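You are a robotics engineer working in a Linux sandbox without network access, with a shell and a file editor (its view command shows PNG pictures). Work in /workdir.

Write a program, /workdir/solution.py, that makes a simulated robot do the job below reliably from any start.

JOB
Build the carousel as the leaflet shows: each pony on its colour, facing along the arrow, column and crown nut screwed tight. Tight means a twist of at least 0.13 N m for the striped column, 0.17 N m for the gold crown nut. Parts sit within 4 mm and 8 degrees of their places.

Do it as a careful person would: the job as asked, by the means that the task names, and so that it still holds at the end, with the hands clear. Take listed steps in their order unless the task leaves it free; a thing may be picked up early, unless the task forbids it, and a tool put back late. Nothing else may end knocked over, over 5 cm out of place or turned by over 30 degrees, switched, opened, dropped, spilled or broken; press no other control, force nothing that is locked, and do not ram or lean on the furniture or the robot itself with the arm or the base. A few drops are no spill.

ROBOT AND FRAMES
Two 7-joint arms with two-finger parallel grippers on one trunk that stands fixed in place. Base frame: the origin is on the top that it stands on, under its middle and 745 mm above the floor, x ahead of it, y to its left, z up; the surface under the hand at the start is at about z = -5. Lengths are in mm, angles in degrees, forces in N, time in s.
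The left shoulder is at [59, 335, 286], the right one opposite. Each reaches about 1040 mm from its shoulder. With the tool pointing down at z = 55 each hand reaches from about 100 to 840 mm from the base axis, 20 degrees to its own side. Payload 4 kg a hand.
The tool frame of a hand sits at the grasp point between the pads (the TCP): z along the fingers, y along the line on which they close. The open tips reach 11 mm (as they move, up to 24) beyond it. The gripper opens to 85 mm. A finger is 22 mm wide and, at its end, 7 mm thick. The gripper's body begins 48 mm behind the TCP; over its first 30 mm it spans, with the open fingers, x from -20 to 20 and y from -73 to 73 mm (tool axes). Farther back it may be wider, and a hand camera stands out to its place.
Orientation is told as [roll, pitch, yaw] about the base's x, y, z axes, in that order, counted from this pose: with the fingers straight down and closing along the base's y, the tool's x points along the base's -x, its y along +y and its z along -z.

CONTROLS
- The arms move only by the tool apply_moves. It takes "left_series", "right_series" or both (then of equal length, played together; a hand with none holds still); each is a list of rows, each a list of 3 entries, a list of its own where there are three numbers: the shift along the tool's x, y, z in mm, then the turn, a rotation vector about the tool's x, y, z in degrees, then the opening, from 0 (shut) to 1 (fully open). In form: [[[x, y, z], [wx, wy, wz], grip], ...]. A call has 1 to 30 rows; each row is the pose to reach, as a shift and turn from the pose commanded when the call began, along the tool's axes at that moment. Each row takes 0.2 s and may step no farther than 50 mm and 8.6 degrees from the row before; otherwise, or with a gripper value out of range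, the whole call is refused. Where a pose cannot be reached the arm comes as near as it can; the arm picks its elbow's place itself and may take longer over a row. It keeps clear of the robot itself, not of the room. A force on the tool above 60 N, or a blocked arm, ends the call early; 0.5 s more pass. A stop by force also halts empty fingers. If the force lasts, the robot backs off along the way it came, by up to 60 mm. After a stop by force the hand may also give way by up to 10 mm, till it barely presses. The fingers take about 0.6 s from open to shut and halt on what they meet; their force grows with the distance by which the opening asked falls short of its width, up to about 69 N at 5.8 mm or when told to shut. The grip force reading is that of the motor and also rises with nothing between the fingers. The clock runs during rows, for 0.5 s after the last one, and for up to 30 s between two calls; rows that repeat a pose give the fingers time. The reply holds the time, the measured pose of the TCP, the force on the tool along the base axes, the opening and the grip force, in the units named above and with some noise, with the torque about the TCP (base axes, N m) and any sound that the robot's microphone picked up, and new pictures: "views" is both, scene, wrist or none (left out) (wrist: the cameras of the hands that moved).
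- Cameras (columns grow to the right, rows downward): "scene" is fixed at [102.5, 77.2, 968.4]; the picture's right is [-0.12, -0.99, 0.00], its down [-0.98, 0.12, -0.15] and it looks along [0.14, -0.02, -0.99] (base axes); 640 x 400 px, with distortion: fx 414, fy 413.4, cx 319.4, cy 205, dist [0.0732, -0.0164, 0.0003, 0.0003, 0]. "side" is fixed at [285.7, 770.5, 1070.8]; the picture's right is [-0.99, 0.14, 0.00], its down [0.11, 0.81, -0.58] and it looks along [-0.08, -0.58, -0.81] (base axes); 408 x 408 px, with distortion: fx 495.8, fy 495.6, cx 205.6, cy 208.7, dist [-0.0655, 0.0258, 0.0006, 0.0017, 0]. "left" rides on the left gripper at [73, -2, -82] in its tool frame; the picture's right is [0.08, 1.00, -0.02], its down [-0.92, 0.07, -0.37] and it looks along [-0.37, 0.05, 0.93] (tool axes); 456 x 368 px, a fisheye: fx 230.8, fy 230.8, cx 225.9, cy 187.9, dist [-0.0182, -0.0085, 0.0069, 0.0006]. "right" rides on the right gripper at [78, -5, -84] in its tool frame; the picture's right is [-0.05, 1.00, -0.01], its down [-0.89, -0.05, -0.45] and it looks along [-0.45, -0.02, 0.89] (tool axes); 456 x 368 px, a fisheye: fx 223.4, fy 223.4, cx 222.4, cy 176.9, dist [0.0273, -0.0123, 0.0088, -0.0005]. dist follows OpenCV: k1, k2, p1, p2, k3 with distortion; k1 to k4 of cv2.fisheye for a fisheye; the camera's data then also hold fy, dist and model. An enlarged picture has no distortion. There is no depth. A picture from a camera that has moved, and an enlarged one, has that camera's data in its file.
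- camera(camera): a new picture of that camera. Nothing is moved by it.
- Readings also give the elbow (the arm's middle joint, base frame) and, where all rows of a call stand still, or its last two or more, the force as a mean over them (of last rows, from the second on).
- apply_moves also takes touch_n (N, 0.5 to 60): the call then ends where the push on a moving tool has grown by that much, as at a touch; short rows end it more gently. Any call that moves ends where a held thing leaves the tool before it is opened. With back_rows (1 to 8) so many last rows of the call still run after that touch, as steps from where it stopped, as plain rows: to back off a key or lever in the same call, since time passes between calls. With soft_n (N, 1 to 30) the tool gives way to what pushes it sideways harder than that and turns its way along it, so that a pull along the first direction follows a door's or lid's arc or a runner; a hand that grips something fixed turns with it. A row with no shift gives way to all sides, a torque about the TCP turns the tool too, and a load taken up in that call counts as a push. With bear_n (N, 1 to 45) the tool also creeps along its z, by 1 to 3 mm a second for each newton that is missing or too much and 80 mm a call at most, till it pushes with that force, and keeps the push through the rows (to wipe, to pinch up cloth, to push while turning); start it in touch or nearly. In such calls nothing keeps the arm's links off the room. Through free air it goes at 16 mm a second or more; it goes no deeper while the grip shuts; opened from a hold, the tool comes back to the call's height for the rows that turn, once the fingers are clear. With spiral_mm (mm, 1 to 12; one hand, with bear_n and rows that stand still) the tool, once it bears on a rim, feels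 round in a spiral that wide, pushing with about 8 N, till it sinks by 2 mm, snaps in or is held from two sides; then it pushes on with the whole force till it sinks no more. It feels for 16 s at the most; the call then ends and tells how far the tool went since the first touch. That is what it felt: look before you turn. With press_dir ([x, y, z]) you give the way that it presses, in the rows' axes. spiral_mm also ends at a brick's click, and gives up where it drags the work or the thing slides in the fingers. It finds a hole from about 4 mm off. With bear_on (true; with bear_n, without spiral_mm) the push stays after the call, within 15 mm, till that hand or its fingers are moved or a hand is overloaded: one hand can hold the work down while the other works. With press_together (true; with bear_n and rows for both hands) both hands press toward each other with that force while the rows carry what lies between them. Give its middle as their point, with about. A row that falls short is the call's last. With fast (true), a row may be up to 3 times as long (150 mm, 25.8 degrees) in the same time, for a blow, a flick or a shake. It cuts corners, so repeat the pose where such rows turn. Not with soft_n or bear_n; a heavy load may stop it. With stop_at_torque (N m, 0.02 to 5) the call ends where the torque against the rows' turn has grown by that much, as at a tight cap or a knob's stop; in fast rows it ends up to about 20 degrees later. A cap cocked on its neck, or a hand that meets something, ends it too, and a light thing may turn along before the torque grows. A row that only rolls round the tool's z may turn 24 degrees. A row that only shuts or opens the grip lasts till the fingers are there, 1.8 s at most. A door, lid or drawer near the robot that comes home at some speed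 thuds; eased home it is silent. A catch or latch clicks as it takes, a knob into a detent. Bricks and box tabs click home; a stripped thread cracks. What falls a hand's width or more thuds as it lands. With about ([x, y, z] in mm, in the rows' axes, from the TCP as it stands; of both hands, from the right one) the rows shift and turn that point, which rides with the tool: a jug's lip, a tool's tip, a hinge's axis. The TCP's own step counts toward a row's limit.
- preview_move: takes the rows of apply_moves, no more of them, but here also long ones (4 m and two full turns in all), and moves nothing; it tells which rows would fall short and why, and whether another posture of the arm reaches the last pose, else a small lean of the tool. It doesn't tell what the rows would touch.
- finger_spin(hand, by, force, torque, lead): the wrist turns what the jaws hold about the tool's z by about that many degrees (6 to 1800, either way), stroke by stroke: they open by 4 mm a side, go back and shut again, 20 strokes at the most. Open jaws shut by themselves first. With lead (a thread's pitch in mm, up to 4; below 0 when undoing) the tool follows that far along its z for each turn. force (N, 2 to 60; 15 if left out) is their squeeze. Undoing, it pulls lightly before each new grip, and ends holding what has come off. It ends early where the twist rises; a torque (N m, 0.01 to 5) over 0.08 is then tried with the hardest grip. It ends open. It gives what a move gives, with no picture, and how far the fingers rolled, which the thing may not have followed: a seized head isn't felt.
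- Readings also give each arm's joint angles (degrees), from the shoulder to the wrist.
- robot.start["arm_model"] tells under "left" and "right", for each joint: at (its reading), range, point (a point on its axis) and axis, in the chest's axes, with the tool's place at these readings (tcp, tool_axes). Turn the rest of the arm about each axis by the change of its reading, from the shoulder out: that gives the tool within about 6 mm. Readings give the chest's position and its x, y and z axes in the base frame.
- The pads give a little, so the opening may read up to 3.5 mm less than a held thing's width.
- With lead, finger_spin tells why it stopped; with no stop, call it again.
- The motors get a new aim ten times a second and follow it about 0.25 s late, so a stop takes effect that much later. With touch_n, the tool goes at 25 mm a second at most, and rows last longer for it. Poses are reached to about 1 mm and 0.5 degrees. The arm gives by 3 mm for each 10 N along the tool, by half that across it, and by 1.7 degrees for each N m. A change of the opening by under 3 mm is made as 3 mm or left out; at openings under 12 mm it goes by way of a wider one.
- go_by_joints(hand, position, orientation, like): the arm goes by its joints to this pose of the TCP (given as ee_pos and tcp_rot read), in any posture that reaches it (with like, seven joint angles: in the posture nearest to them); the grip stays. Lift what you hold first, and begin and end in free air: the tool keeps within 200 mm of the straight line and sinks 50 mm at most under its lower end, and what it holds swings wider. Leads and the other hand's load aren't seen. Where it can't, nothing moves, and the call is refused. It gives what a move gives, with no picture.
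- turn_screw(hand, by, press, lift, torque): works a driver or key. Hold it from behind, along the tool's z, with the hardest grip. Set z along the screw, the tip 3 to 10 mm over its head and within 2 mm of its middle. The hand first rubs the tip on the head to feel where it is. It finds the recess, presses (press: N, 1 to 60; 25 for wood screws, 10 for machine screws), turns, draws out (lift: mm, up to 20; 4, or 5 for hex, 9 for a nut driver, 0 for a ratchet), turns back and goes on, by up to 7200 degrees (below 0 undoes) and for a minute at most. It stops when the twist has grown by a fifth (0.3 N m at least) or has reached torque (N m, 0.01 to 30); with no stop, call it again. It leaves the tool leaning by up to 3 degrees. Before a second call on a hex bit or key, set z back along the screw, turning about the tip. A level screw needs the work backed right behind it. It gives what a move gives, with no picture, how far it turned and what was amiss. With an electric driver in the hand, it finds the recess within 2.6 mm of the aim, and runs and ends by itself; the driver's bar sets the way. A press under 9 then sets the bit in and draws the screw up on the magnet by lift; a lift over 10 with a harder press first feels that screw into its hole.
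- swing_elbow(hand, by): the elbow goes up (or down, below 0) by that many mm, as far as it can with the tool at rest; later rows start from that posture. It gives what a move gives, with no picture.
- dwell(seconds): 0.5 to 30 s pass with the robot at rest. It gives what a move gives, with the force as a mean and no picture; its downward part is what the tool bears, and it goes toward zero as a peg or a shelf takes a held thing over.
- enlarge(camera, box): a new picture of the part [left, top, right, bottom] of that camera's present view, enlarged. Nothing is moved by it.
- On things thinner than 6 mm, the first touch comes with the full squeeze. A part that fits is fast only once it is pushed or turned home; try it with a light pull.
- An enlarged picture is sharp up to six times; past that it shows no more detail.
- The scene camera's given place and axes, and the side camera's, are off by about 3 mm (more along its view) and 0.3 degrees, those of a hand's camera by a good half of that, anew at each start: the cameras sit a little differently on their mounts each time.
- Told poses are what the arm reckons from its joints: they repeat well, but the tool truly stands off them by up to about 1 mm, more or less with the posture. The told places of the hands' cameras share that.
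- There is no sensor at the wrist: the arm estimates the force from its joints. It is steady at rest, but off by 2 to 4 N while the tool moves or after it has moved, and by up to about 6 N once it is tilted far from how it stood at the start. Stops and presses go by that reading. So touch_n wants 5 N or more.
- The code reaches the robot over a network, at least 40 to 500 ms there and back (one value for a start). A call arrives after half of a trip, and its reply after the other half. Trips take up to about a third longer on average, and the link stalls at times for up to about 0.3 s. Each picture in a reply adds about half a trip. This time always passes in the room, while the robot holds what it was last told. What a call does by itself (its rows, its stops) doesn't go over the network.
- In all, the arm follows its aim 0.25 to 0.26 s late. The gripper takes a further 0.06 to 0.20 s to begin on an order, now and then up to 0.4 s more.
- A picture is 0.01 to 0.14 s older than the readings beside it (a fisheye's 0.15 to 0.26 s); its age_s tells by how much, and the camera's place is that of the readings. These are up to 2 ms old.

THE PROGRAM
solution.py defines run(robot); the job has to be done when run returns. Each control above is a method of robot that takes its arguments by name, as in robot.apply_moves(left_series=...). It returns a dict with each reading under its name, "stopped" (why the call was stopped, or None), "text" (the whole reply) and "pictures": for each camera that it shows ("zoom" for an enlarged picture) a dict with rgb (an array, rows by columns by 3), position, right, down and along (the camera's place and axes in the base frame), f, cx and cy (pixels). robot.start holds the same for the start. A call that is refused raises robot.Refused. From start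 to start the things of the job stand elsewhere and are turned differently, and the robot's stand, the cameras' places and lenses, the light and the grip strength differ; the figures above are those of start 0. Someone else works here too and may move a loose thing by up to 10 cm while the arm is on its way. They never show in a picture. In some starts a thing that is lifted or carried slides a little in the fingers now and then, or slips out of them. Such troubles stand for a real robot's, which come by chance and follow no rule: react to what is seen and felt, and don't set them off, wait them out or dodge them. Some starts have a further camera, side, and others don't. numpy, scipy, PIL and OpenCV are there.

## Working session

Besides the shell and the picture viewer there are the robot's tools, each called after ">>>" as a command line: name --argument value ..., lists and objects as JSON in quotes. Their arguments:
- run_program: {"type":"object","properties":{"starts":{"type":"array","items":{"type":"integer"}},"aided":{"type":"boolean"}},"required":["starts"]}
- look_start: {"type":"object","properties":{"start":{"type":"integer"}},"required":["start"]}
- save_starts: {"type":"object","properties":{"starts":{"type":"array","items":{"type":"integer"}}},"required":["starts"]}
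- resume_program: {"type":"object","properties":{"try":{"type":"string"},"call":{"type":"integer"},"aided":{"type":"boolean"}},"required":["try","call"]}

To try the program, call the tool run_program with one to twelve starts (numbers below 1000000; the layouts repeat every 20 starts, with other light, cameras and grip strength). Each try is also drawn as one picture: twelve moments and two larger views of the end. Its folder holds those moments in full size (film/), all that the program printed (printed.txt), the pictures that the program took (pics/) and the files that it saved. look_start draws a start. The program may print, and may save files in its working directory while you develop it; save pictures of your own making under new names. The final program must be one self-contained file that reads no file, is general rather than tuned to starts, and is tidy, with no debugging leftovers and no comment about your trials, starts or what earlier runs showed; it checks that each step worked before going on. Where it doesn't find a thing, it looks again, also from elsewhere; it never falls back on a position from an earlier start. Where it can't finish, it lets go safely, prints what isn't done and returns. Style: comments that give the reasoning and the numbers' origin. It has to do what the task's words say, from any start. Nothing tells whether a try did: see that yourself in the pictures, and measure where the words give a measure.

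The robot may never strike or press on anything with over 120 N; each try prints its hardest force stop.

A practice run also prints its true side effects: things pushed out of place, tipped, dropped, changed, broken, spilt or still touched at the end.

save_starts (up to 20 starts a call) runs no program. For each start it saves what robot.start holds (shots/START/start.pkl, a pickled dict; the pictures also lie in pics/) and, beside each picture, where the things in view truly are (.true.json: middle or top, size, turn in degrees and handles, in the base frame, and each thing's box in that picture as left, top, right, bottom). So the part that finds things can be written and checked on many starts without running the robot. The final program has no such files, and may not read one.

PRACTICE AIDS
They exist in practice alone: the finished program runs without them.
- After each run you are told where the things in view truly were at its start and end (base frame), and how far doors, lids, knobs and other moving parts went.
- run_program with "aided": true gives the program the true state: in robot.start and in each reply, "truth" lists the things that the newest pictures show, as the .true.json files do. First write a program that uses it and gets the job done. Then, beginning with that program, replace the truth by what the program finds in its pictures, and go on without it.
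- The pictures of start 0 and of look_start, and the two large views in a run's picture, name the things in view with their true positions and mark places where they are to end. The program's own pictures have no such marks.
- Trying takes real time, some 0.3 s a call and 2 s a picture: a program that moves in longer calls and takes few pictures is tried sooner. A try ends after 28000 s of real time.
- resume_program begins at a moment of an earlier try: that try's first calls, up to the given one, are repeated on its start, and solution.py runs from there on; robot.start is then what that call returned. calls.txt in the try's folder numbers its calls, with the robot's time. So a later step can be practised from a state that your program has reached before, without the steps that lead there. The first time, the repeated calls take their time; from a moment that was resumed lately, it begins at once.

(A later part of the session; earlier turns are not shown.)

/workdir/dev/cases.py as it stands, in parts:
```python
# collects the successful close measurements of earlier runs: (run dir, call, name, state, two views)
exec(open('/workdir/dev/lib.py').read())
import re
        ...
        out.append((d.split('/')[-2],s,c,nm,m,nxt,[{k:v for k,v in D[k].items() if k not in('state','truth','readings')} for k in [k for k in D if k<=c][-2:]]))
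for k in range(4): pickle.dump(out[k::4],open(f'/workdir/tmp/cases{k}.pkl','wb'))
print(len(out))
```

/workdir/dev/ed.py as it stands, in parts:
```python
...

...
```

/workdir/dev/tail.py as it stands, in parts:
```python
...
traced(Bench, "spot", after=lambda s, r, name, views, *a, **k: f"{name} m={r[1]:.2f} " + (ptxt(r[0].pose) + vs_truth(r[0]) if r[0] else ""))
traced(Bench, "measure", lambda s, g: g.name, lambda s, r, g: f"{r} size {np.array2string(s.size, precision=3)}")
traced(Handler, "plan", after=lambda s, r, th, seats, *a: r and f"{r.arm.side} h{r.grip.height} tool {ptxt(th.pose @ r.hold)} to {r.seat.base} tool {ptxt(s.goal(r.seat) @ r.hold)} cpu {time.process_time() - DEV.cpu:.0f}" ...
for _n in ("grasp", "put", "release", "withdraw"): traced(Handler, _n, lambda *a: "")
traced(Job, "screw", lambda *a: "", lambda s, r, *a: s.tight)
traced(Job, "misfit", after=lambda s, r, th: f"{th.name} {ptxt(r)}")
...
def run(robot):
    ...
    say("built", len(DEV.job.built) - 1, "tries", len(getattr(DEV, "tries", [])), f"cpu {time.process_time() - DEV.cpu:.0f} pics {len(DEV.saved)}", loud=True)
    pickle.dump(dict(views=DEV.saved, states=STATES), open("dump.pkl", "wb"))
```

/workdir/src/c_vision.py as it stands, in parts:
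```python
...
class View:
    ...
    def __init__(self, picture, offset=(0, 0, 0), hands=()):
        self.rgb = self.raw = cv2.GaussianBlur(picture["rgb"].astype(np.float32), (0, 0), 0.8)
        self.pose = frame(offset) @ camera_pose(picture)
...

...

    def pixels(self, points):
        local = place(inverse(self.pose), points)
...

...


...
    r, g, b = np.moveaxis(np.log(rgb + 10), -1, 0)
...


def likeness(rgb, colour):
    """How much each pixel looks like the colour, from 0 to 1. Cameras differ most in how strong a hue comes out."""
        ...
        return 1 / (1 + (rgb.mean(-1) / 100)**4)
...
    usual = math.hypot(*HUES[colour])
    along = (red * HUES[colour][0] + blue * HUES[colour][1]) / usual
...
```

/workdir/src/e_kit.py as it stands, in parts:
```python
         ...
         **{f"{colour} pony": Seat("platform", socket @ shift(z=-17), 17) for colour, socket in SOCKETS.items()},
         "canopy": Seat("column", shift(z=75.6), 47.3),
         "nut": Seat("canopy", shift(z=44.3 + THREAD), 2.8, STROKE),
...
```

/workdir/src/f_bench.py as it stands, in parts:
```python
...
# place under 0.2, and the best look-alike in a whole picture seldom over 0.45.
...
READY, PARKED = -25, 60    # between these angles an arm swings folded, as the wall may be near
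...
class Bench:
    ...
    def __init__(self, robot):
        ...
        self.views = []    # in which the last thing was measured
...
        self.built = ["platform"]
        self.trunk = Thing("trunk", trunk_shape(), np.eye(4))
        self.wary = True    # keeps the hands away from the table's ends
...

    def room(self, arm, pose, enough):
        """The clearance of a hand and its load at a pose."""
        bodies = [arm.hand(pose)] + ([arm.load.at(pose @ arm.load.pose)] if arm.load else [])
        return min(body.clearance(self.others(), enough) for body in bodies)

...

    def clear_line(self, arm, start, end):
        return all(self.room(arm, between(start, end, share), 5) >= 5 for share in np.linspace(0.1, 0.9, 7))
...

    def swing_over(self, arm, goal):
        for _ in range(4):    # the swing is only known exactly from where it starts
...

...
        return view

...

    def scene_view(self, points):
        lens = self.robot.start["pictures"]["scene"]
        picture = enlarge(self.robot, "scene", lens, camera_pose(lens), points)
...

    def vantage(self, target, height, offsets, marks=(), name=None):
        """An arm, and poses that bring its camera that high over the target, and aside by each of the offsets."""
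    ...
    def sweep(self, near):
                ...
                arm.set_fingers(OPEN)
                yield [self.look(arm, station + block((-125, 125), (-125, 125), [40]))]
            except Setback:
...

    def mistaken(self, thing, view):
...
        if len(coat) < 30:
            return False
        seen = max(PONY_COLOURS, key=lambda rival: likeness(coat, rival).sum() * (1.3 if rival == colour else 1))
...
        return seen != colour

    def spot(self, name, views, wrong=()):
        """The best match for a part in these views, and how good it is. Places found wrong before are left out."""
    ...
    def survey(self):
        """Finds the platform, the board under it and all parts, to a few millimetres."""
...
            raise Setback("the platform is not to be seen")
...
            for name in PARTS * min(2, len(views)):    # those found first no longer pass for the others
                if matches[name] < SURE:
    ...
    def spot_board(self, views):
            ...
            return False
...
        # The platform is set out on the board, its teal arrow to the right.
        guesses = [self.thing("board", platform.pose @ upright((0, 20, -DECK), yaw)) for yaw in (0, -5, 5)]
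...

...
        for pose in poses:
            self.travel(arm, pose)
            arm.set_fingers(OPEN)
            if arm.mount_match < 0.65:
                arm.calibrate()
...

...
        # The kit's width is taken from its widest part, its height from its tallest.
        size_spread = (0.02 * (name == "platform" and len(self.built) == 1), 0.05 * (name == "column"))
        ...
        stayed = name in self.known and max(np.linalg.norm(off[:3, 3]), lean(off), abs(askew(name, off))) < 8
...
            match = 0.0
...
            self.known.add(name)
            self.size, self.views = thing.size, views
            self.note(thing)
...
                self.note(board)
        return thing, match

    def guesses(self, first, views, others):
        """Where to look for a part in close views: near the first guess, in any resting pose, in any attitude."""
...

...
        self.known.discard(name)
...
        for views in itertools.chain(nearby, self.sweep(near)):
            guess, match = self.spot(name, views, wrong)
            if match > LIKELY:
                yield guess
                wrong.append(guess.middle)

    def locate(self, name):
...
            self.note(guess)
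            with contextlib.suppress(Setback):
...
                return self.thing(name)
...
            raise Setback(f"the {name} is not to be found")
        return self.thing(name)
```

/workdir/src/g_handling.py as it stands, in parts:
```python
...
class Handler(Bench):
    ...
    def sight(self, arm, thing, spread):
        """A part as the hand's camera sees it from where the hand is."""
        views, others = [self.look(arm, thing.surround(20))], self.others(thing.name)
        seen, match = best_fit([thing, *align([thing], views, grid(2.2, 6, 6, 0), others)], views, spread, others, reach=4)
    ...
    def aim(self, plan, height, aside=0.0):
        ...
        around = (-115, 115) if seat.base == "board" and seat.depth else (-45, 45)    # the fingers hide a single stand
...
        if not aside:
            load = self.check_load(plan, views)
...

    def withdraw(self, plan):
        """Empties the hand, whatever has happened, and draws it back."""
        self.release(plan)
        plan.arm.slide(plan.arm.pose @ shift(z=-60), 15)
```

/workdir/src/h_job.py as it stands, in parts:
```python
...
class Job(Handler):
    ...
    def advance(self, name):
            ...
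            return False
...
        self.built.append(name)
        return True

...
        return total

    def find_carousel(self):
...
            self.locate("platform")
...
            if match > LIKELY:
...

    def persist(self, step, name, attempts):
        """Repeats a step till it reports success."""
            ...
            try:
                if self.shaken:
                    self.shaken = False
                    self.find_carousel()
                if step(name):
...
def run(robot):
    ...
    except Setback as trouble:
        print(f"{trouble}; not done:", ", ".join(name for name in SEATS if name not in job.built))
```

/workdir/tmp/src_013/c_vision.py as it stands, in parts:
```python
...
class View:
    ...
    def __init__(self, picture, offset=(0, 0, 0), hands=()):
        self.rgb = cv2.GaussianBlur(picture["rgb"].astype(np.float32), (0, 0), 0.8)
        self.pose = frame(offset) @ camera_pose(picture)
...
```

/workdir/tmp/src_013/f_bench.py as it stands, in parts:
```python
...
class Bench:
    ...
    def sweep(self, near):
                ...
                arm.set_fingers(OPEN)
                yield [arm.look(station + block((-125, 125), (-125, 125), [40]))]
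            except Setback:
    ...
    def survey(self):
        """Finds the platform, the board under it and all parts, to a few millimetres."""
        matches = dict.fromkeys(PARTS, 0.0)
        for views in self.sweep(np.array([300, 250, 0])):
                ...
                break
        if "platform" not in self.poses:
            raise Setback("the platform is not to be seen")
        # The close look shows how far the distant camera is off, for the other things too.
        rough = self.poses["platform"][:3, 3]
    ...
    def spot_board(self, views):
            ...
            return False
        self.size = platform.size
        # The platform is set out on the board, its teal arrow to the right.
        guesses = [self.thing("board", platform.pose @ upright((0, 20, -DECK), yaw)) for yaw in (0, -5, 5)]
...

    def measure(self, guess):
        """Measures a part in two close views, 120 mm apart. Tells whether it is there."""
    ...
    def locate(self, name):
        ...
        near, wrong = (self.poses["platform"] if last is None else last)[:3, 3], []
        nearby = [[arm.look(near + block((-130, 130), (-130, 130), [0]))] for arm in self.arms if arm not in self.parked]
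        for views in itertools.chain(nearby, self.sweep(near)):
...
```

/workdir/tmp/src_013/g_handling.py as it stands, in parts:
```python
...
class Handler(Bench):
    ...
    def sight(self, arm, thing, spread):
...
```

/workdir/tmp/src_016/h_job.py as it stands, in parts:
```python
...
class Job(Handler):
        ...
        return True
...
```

```bash
cd /workdir && cat > tmp/e1.py <<'EOF'
import sys,re; sys.path.insert(0,'dev')
from ed import *
# A. white balance
sub('c_','''        self.rgb = cv2.GaussianBlur(picture''','''        self.rgb = self.raw = cv2.GaussianBlur(picture''')
sub('c_','''    def pixels(self, points):''','''    def balance(self, cast):
        self.rgb = self.raw * np.exp(-np.float32([cast[0], 0, cast[1]]))

    def pixels(self, points):''')
cut('c_','# Each colour as log','def likeness','''# Each colour as log(red / green) and log(blue / green), which shading leaves alone, counted from white.
HUES = {"blue": (-0.36, 0.46), "brick": (0.47, -0.13), "cream": (0.08, -0.09), "gold": (0.2, -0.66),
        "green": (-0.19, -0.15), "pink": (0.38, 0.17), "purple": (0.24, 0.44), "red": (0.75, 0.05),
        "teal": (-0.58, -0.05), "white": (0.01, 0), "wood": (0.12, -0.2), "yellow": (0.16, -0.75)}


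def hue(rgb):
    r, g, b = np.moveaxis(np.log(rgb + 10), -1, 0)
    return r - g - 0.05, b - g + 0.12    # the room's light is warm


''')
sub('c_','''    r, g, b = np.moveaxis(np.log(rgb + 10), -1, 0)
    red, blue = r - g - WHITE[0], b - g - WHITE[1]
''','''    red, blue = hue(rgb)
''')
cut('f_','    def scene_view','    def vantage','''    def balance(self, camera, view):
        """Takes a camera's colour cast out of a view. The board's green shows the cast."""
        if "board" in self.poses:
            green = self.thing("board").tint(view, "green", self.others("board"))
            if len(green) > 150:
                self.casts[camera].append(np.median(hue(green), axis=1) - HUES["green"])
        view.balance(np.median(self.casts[camera] or [(0, 0)], axis=0).clip(-0.15, 0.15))
        return view

    def look(self, arm, points):
        return self.balance(arm.side, arm.look(points))

    def scene_view(self, points):
        lens = self.robot.start["pictures"]["scene"]
        picture = enlarge(self.robot, "scene", lens, camera_pose(lens), points)
        return [self.balance("scene", View(picture))] if picture else []

''')
sub('f_','''        self.built = ["platform"]
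''','''        self.casts = {"scene": [], "left": [], "right": []}    # of colour, as each view has shown them
        self.built = ["platform"]
''')
sub('f_','yield [arm.look(station','yield [self.look(arm, station')
sub('f_','nearby = [[arm.look(near','nearby = [[self.look(arm, near')
sub('g_','[arm.look(thing.surround(20))]','[self.look(arm, thing.surround(20))]')
sub('g_','''        views = [arm.look(np.vstack([mouth + block(around, around, (-50 * bool(aside), 0))]
                                    + ([] if aside else [load.surround(10)])))]
''','''        points = mouth + block(around, around, (-50, 0) if aside else [0])
        views = [self.look(arm, points if aside else np.vstack([points, load.surround(10)]))]
''')
# the survey looks again once the board is known
cut('f_','        matches = dict.fromkeys(PARTS, 0.0)','            for name in PARTS * min','''        left_end = np.array([300, 250, 0])    # where most of the small parts are set out
        if not any(self.spot_board(views) for views in self.sweep(left_end * X)):
            raise Setback("the platform is not to be seen")
        matches = {**dict.fromkeys(PARTS, 0.0), "platform": SURE}
        for views in self.sweep(left_end):
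''')
sub('f_','''        if "platform" not in self.poses:
            raise Setback("the platform is not to be seen")
''','')
sub('f_','''        self.size = platform.size
''','''        self.poses["platform"], self.size = platform.pose, platform.size
''')
cut('f_','    def mistaken','    def spot(','''    def mistaken(self, thing, view):
        """Whether what was taken for a pony has another pony's coat."""
        colour = KINDS[thing.name].colour
        coat = thing.tint(view, colour, self.others(thing.name, "board")) if thing.name.endswith("pony") else []
        if len(coat) < 30:
            return False
        seen = max(PONY_COLOURS, key=lambda rival: likeness(coat, rival).sum() * (1.3 if rival == colour else 1))
        if seen in ("pink", "purple"):    # these two are best told apart by red against blue
            seen = "pink" if np.median(np.subtract(*hue(coat))) > 0.03 else "purple"
        return seen != colour

''')
# measure in two halves, with a fallback
cut('f_','    def measure(self, guess):','        # The kit','''    def close_views(self, thing):
        """Two close views of a thing, from 120 mm apart."""
        corners, views = thing.to_base(thing.shape.corners), []
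        arm, poses = self.vantage(thing.middle, 165 + np.ptp(corners[:, 2]) / 2, (-60, 60), corners[::5], thing.name)
        for pose in poses:
            self.travel(arm, pose)
            arm.set_fingers(OPEN)
            if arm.mount_match < 0.65:
                arm.calibrate()
            views.append(self.look(arm, thing.surround(25)))
        return views

    def measure(self, guess, enough=CLEAR):
        """Measures a part at close range. Returns the best match and its quality, and notes it if that is enough."""
        name, views, others = guess.name, self.close_views(guess), self.others(guess.name)
''')
cut('f_','        if match < (FAINT if stayed','    def guesses','''        if all(self.mistaken(thing, view) for view in views):
            match = 0.0
        elif stayed and match > FAINT:    # no look-alike would be in just that pose
            match = SURE
        if match >= enough:
            self.known.add(name)
            self.size, self.views = thing.size, views
            self.note(thing)
            board, share = fit(self.thing("board"), views, [2, 2, 0, 0, 0, 0.2], self.others("board"), frame(thing.middle), 8)
            if share > FAINT and name != "platform":
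                self.note(board)
        return thing, match

''')
s=open('src/f_bench.py').read(); s=s[:s.index('    def locate(self, name):')]+'''    def leads(self, name):
        """Guesses at where a part is: where it was last seen, then the best match in each look around."""
        if name in self.poses:
            yield self.thing(name)
        self.known.discard(name)
        near, wrong = self.poses.get(name, self.poses["platform"])[:3, 3], []
        around = near + block((-130, 130), (-130, 130), [0])
        nearby = [[self.look(arm, around)] for arm in self.arms if arm not in self.parked]
        for views in itertools.chain(nearby, self.sweep(near)):
            guess, match = self.spot(name, views, wrong)
            if match > LIKELY:
                yield guess
                wrong.append(guess.middle)

    def locate(self, name):
        """Follows the leads till a part is clearly seen. If it is nowhere, the best of the fair matches will do."""
        best, poses = (None, LIKELY), dict(self.poses)
        for guess in self.leads(name):
            self.note(guess)
            with contextlib.suppress(Setback):
                best = max(best, self.measure(guess), key=lambda entry: entry[1])
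            if best[1] >= CLEAR:
                return self.thing(name)
            self.poses = dict(poses)
        if best[0] is None or self.measure(best[0], LIKELY)[1] < LIKELY:
            raise Setback(f"the {name} is not to be found")
        return self.thing(name)
'''
open('src/f_bench.py','w').write(s)
sub('f_','FAINT, LIKELY, SURE = 0.3, 0.42, 0.62','FAINT, LIKELY, CLEAR, SURE = 0.3, 0.42, 0.55, 0.62')
# B. the platform's turn under the canopy
cut('h_','    def find_carousel','    def persist','''    def colours_shown(self, platform, views):
        """How well the ponies' and arrows' colours show in the views, if the platform has this pose."""
        marks, total = np.array(block(range(-15, 16, 5), (-8, 8), [0]) + block(range(-15, 16, 5), [0], (31, 34))), 0
        for view, (colour, socket) in itertools.product(views, SOCKETS.items()):
            points = platform.to_base(place(socket, marks))
            hidden = [other.hides(view.eye, points) for other in (*view.hands, self.thing("canopy"))]
            seen = view.shows(points) & ~np.any(hidden, axis=0)
            total += np.sum(seen * (likeness(view.colour_at(points[None]), colour) - 0.35))
        return total

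    def find_carousel(self):
        if "canopy" not in self.built:
            self.locate("platform")
        else:    # the canopy looks the same every 60 degrees, and need not have turned as far as the platform
            canopy, platform = self.locate("canopy"), self.thing("platform")
            views = self.close_views(platform)
            turns = [platform.at(platform.pose @ turn(Z, angle)) for angle in range(0, 360, 3)]
            self.note(max(turns, key=lambda guess: self.colours_shown(guess, views)))
            platform, match = fit(self.thing("platform"), views, FLAT, self.others("platform"))
            if match > LIKELY:
                self.note(platform)
            self.poses["canopy"] = upright(self.poses["canopy"][:3, 3], heading(canopy.pose))

''')
sub('h_','''                if self.shaken:
''','''                if self.shaken:
                    self.shaken = False
''')
sub('h_','''        # A part that looks alike in several turns passes on the heading of what bears it.
        self.poses[name] = self.goal(SEATS[name]) @ upright(off[:3, 3] * Z, askew(name, off))
''','''        pose = self.goal(SEATS[name]) @ upright(off[:3, 3] * Z, askew(name, off))
        # A round part passes the platform's heading on to what it bears.
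        self.poses[name] = upright(pose[:3, 3], heading(pose if KINDS[name].period else self.poses["platform"]))
''')
EOF
python3 tmp/e1.py && grep -n "WHITE" src/*.py dev/tail.py dev/lib.py; cat > dev/tmeas.py <<'EOF'
# replays the saved close measurements (dev/cases.py) with the present source
exec(open('/workdir/dev/lib.py').read())
C=sorted(sum((pickle.load(open(f'/workdir/tmp/cases{k}.pkl','rb')) for k in range(4)),[]),key=lambda c:(c[0],c[2]))
runs=sorted({c[0] for c in C})[int(sys.argv[1])::2]; R={}
for d in runs:
    casts={"scene": [], "left": [], "right": []}
    for _,s,c,nm,m,st,ps in [c for c in C if c[0]==d]:
        j=fakejob(s,st); j.casts=casts; th=j.thing(nm); views=[j.balance(p['side'] or 'scene',dview(p)) for p in ps]
        if not views[0].shows(th.middle[None])[0]: continue
        if nm=='platform' and 'canopy' in j.built:
            sc=np.array([j.colours_shown(th.at(th.pose@turn(Z,a)),views) for a in range(0,360,3)]); k=sc.argmax()
            j.note(th.at(th.pose@turn(Z,3*k))); p2,m2=fit(j.thing(nm),views,FLAT,j.others(nm))
            second=np.roll(sc,-k)[10:-9].max()
            if abs(wrap(heading(p2.pose)-heading(th.pose)))>1.5 or sc[k]-second<12 or m2<0.5: print(d,c,f'turn {wrap(3*k):.0f} score {sc[k]:.0f} next {second:.0f} -> yaw {heading(p2.pose):.1f} was {heading(th.pose):.1f} m {m2:.2f}')
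            R.setdefault('under',[]).append((m,m2)); continue
        t2,m2=fit(th,views,[5,5,5,8,8,8],j.others(nm),reach=3); m1=fit(th,[dview(p) for p in ps],[5,5,5,8,8,8],j.others(nm),reach=3)[1]
        if m1<0.3: continue
        R.setdefault(nm.split()[-1],[]).append((m,m2))
        if nm[:2] in('pi','pu'): R.setdefault(nm,[]).append([np.median(np.subtract(*hue(t2.tint(v,nm[:-5],j.others(nm,'board'))))) for v in views])
        if any(j.mistaken(t2,v) for v in views): print('mistaken',d,c,nm)
for k,v in R.items(): print(k,len(v),np.percentile(np.array(v)[:,0],[0,5,25,50,100]),np.percentile(np.array(v)[:,1],[0,5,25,50,100]))
EOF
timeout 570 python3 dev/tmeas.py 0 > tmp/o0.txt 2>&1 & timeout 570 python3 dev/tmeas.py 1 > tmp/o1.txt 2>&1; wait; cat tmp/o0.txt tmp/o1.txt
```

```text
025_start66 697 turn 3 score 37 next 23 -> yaw -137.5 was -137.5 m 0.45
025_start70 700 turn 0 score 33 next 21 -> yaw -99.1 was -99.1 m 0.50
platform 54 [0.56 0.61 0.82 0.89 0.93] [0.56 0.63 0.82 0.89 0.92]
nut 63 [0.47 0.6  0.64 0.68 0.91] [0.51 0.6  0.65 0.71 0.85]
column 39 [0.55 0.58 0.71 0.75 0.84] [0.55 0.62 0.72 0.75 0.81]
pony 163 [0.51 0.58 0.69 0.73 0.82] [0.51 0.61 0.69 0.72 0.81]
purple pony 43 [-0.39 -0.37 -0.3  -0.23 -0.12] [-0.38 -0.35 -0.32 -0.26 -0.09]
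pink pony 37 [0.11 0.12 0.21 0.23 0.4 ] [0.04 0.15 0.19 0.26 0.44]
canopy 45 [0.44 0.47 0.7  0.74 0.85] [0.61 0.63 0.72 0.75 0.85]
under 8 [0.51 0.52 0.57 0.66 0.75] [0.45 0.47 0.52 0.59 0.68]
pennant 26 [0.67 0.67 0.69 0.73 0.83] [0.64 0.65 0.71 0.74 0.85]
platform 46 [0.59 0.61 0.82 0.89 0.93] [0.57 0.62 0.82 0.89 0.92]
nut 68 [0.52 0.54 0.66 0.7  0.85] [0.59 0.64 0.69 0.72 0.84]
column 42 [0.52 0.58 0.66 0.72 0.84] [0.55 0.61 0.69 0.74 0.81]
pony 158 [0.55 0.62 0.68 0.72 0.83] [0.56 0.62 0.69 0.72 0.82]
purple pony 40 [-0.38 -0.34 -0.29 -0.21 -0.08] [-0.33 -0.32 -0.28 -0.21 -0.11]
pink pony 39 [0.08 0.16 0.19 0.25 0.42] [0.11 0.14 0.21 0.25 0.46]
canopy 54 [0.55 0.58 0.65 0.73 0.9 ] [0.59 0.65 0.72 0.77 0.88]
under 12 [0.56 0.56 0.61 0.66 0.69] [0.53 0.53 0.57 0.59 0.69]
pennant 38 [0.45 0.51 0.64 0.73 0.84] [0.59 0.68 0.72 0.75 0.85]
```

```bash
cd /workdir && python3 - <<'EOF'
import sys; sys.path.insert(0,'dev')
from ed import *
sub('f_','np.median(np.subtract(*hue(coat))) > 0.03','np.median(np.subtract(*hue(coat))) > 0')
EOF
python3 dev/scr.py '025' 9000 2>&1 | python3 -c "
import sys,re
for l in sys.stdin:
    w=l.split(); h=re.findall(r'(\d+)/-(\d+):(-?\d+) o(-?\d+)',l)
    print(w[0][-2:],w[1],' '.join(f'{p}:{int(a)-int(b)}' for p,d,a,b in h[-6:]),end=' | ' if w[1]=='col' else '\n')"
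cat > tmp/t8.py <<'EOF'
exec(open('/workdir/dev/lib.py').read())
D=dump(25,71)['views']; ks=[k for k in D if k<=610][-2:]; j=fakejob(71,D[610]['state']); th=j.thing('platform'); views=[j.balance(D[k]['side'],dview(D[k])) for k in ks]
sc=np.array([j.colours_shown(th.at(th.pose@turn(Z,a)),views) for a in range(0,360,3)]); k=sc.argmax(); print(sc[k],np.roll(sc,-k)[10:-9].max())
j.note(th.at(th.pose@turn(Z,3*k))); p2,m2=fit(j.thing('platform'),views,FLAT,j.others('platform')); print(heading(j.poses['platform']),heading(p2.pose),m2)
D=dump(25,69)['views']; p=D[701]; j=fakejob(69,p['state']); arm=j.arms[0]; arm.width=13
j.poses['pennant']=shift(z=-35)@p['tool']@p['state']['arms']['left'][3][1]
arm.pose=shift(z=-32)@p['tool']@shift(z=-52); print(arm.pose)
for back in (0,20,40,52): print(back,[(o.name,round(float(arm.hand(arm.pose@shift(z=52-back)).clearance([o],30)),1)) for o in j.others() if arm.hand(arm.pose@shift(z=52-back)).clearance([o],30)<30])
EOF
python3 tmp/t8.py
```

```text
64 col 9:8 7:-2 9:23 7:30 | 64 nut 7:-9 9:-3 7:1 9:3 7:26 4:32
65 col 9:7 7:-1 9:4 7:4 9:21 7:40 | 65 nut 9:8 7:9 9:9 7:5 4:49 12:55
66 col 9:-1 7:-6 9:4 7:4 9:37 7:45 | 66 nut 9:2 7:-1 9:3 7:-5 9:29 7:52
67 col 9:3 7:1 9:-1 7:1 9:24 7:26 | 67 nut 9:9 7:2 9:26 7:28 4:20 12:51
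68 col 7:4 4:3 9:-1 7:7 9:16 7:44 | 68 nut 7:9 4:4 9:16 7:2 9:22 7:39
69 col 9:16 7:6 4:-4 9:-1 9:59 7:67 | 69 nut 7:0 9:0 9:14 7:10 4:22 12:62
70 col 7:0 9:-15 9:5 7:16 4:14 12:47 | 70 nut 9:-2 7:1 9:-5 7:4 9:22 7:25
71 col 7:-4 9:4 7:-4 9:15 7:30 4:19 | 71 nut 9:14 7:-1 9:21 7:16 4:30 12:44
72 col 4:8 9:11 7:2 9:11 7:25 4:43 | 72 nut 7:-4 9:4 7:-5 9:13 7:52 4:41
73 col 9:20 7:0 9:-1 9:3 7:29 4:29 | 73 nut 9:11 7:20 4:2 12:-2 9:24 7:31
78 col 9:-9 7:1 9:9 7:18 4:33 12:53 | 79 col 7:2 4:0 9:12 7:16 4:49 12:91 | 79 nut 9:1 7:8 9:-5 7:2 9:23 7:65
49.85462 13.227489
-137.47596094128474 -139.22059145049315 0.5001414381515524
[[ -0.     0.82   0.57 245.97]
 [ -0.    -0.57   0.82   6.2 ]
 [  1.    -0.     0.   175.75]
 [  0.     0.     0.     1.  ]]
0 [('trunk', 15.7), ('column', 14.6), ('canopy', 20.3), ('nut', -2.4), ('pennant', 1.4)]
20 [('trunk', -4.1), ('column', 14.7), ('canopy', 20.3), ('nut', 6.0), ('pennant', 10.4)]
40 [('trunk', -23.2), ('canopy', 23.3), ('nut', 12.2)]
52 [('trunk', -34.9), ('canopy', 29.8)]
```

```bash
cd /workdir && cat > tmp/e1.py <<'EOF'
import sys,re; sys.path.insert(0,'dev')
from ed import *
sub('e_','''"canopy": Seat("column", shift(z=75.6), 47.3),''','''"canopy": Seat("column", upright((0, 0, 75.6), 2), 47.3),    # the nut drags it back by a degree or more''')
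sub('f_','''    def room(self, arm, pose, enough):''','''    def room(self, arm, pose, enough, others=None):''')
sub('f_','body.clearance(self.others(), enough)','body.clearance(others or self.others(), enough)')
cut('f_','    def clear_line','    def swing_over','''    def clear_line(self, arm, start, end, others=None):
        return all(self.room(arm, between(start, end, share), 5, others) >= 5 for share in np.linspace(0.1, 0.9, 7))

    def step_out(self, arm):
        """Draws a hand out of a corner: up, and halfway to the open air over the work."""
        others = [other for other in self.others() if other is not self.trunk]    # the robot keeps clear of itself
        for rise in range(0, 300, 30):
            start = shift(z=rise) @ arm.pose
            end = between(start, frame((380, 0, 300), start[:3, :3]), 0.5)
            if start[2, 3] > 400 or self.clear_line(arm, start, end, others):
                break
        for pose in (start, end):
            with contextlib.suppress(NoWay):    # part of the way helps too
                self.insist(arm.slide(pose, touch_n=1.5 * TOUCH))

''')
s=open('src/g_handling.py').read(); s=s[:s.index('    def withdraw')]+'''    def withdraw(self, plan):
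        """Empties the hand, whatever has happened, and draws it back as far as there is room, then up."""
        arm = plan.arm
        self.release(plan)
        back = next((far for far in (60, 45, 30) if self.room(arm, arm.pose @ shift(z=-far), 5) >= 5), 15)
        with contextlib.suppress(NoWay):
            arm.slide(arm.pose @ shift(z=-back), 15)
            if back < 60:
                arm.slide(shift(z=60 - back) @ arm.pose, 15, touch_n=TOUCH)
'''
open('src/g_handling.py','w').write(s)
EOF
python3 tmp/e1.py; python3 dev/pen.py '025' | cut -c1-200 | head -30
cat > tmp/t9.py <<'EOF'
exec(open('/workdir/dev/lib.py').read())
import re
ims=[]; out=[]
for d in sorted(glob.glob('/workdir/runs/02[125]_start*/dump.pkl')):
    try: D=pickle.load(open(d,'rb'))['views']
    except Exception: continue
    s=int(d.split('/')[-2].split('start')[1]); L=open(d[:-8]+'log.txt').read().splitlines(); done=set()
    for i,line in enumerate(L):
        m=re.search(r'plan -> \w+ h([\d.]+) .* to (\w+)',line)
        if m: h,base=float(m[1]),m[2]
        if 'check_load pennant' in line and int(line[1:5]) not in done and base=='nut' and h in(22,53):
            c=int(line[1:5]); done.add(c); p=D[c]; n=0
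            for l in L[i+1:]:
                if 'release' in l or 'plan ->' in l or ('check_load' in l and int(l[1:5])>c): break
                n+='changed by as much' in l
            out.append((d.split('/')[-2],s,c,h,n,{k:v for k,v in p.items() if k not in('truth','readings')}))
pickle.dump(out,open('/workdir/tmp/loads.pkl','wb'))
for h in (22,53): print(h,[(o[1],o[4]) for o in out if o[3]==h])
EOF
python3 tmp/t9.py
```

```text
025_start64 r h53 18>nut 70 m=0.74 1 || r h53 2>nut 0  0
025_start65 r h46.76256409814278 0>board 0  0 the fingers missed theno hand gets at the pe || r h53 45>board 38 m=0.59 1 || r h53 32>nut 55 m=0.58 1 || r h53 2>nut 0  0
025_start66 l h22 8>nut 90 m=0.58 1 || l h53 2>nut 0  0
025_start67 r h29.5 1>board 13  1 stopped in row 4 (righ || l h53 26>nut 62 m=0.56 9 || l h53 61>board 61 m=0.60 37 || l h53 63>board 26 m=0.49 1 nothing bears the penn || l h22 27>nut 62 m=0.53 2 || 
025_start68 l h22 2>nut 90 m=0.73 1 || l h53 2>nut 0  0
025_start69 l h22 3>nut 90 m=0.72 1 the left hand fell shono clear way for the lno clear way for the lno clear way for the lno clear way for the lno clear way for the lno clear way for the lno clear w
025_start70 l h22 10>nut 80 m=0.76 4 || l h53 2>nut 0  0
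025_start71 l h53 26>nut 55 m=0.59 1 || l h53 3>nut 0  0
025_start72 l h22 3>nut 90 m=0.71 1 || l h53 2>nut 0  0
025_start73 r h53 16>nut 70 m=0.47 1 || r h53 3>nut 0  0
025_start79 r h9 7>board 19 m=0.56 1 || r h53 32>nut 55 m=0.60 1 || r h53 2>nut 0  0
22 [(22, 1), (29, 37), (29, 1), (30, 1), (34, 2), (37, 1), (41, 1), (42, 12), (46, 1), (51, 0), (51, 0), (51, 37), (51, 37), (51, 37), (51, 2), (66, 0), (66, 1), (67, 1), (68, 1), (69, 1), (70, 3), (72, 1)]
53 [(1, 1), (20, 1), (27, 1), (36, 0), (36, 1), (47, 0), (47, 1), (64, 0), (64, 1), (65, 1), (67, 8), (71, 1), (73, 0), (73, 1), (79, 0), (79, 1)]
```

```bash
cd /workdir && cat > tmp/e1.py <<'EOF'
import sys,re; sys.path.insert(0,'dev')
from ed import *
sub('dev/tail.py','lambda s, g: g.name, lambda s, r, g: f"{r} size','lambda s, g, *a: g.name, lambda s, r, *a: f"{r[1]:.2f} size')
sub('dev/tail.py','traced(Job, "screw"','traced(Bench, "step_out", lambda *a: ""); traced(Job, "find_carousel", after=lambda s, r: ptxt(s.poses["platform"]))\ntraced(Job, "screw"')
sub('dev/tail.py','    pickle.dump(dict(views=DEV.saved','    DEV.saved = dict(list(DEV.saved.items())[:250])\n    pickle.dump(dict(views=DEV.saved')
sub('h_','''for name in SEATS if name not in job.built))
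''','''for name in SEATS if name not in job.built))
    with contextlib.suppress(Setback):    # the hands have let go already
        job.park(*job.arms)
''')
EOF
python3 tmp/e1.py; (cd dev && timeout 300 python3 tplan.py 1 "range(0,3)"); python3 -m pyflakes --version 2>&1 | head -1; cat > tmp/t10.py <<'EOF'
# dry run of survey()/locate() on saved pictures
exec(open('/workdir/dev/lib.py').read())
D=dump(25,78)['views']; ks=sorted(D); j=Job(FakeRobot(78)); j.parked=set(j.arms)
it=itertools.cycle(ks[:6]); j.scene_view=lambda p:[j.balance('scene',dview(D[next(it)]))]
j.vantage=lambda *a:(_ for _ in ()).throw(Setback('x'))
import re
calls={}
for l in open('/workdir/runs/025_start78/log.txt'):
    m=re.match(r'\[ *(\d+) .*fit#\d+ measure ([a-z ]+) m=',l)
    if m: calls.setdefault(m[2],int(m[1]))
def cv(th):
    if th.name not in calls: raise Setback('none')
    return [j.balance(D[k]['side'],dview(D[k])) for k in [k for k in ks if k<=calls[th.name]][-2:]]
j.close_views=cv
j.survey(); print({k:v[:3,3].round() for k,v in j.poses.items()}); print(j.locate('canopy').pose[:3,3], {k:np.median(v,0) for k,v in j.casts.items() if v})
try: j.locate('pennant')
except Setback as e: print(e)
EOF
python3 tmp/t10.py; python3 dev/build.py; rm -rf tmp/src_026; cp -r src tmp/src_026
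```

```text
0 col:l0>pl tea:r0>pl pur:l0>pl pin:r0>pl yel:r15>pl can:l0>co nut:l0>ca pen:l32>nuh22 pen:r0>nuh53
1 col:r0>pl tea:l0>pl pur:r0>pl pin:r0>pl yel:l0>pl can:l0>co nut:l10>bo_(10s) nut:l10>bo(4s) nut:r22>ca pen:r11>bo_(4s)h53 pen:l35>nuh22 pen:r0>nuh53
2 col:l0>pl tea:l0>pl pur:r0>pl pin:r0>pl yel:r0>pl can:r0>co nut:l10>bo nut:l8>bo nut:r0>ca pen:r19>bo_(4s)h53 pen:r35>nuh22 pen:l0>nuh53
python3.13: No module named pyflakes
{'platform': array([253., -26.,  20.]), 'board': array([272., -26.,  -2.]), 'canopy': array([ 323., -205.,   -4.]), 'column': array([ 192., -174.,   -2.]), 'teal pony': array([193., 236.,  -2.]), 'purple pony': array([276., 238.,  -3.]), 'pink pony': array([195., 138.,  -2.]), 'yellow pony': array([278., 140.,  -2.]), 'nut': array([ 43., -96.,  10.]), 'pennant': array([252., 250.,   1.])}
[ 323.09 -204.71   -2.19] {'scene': array([-0.04,  0.12]), 'right': array([-0.06,  0.11])}
the pennant is not to be found
1950 lines
```

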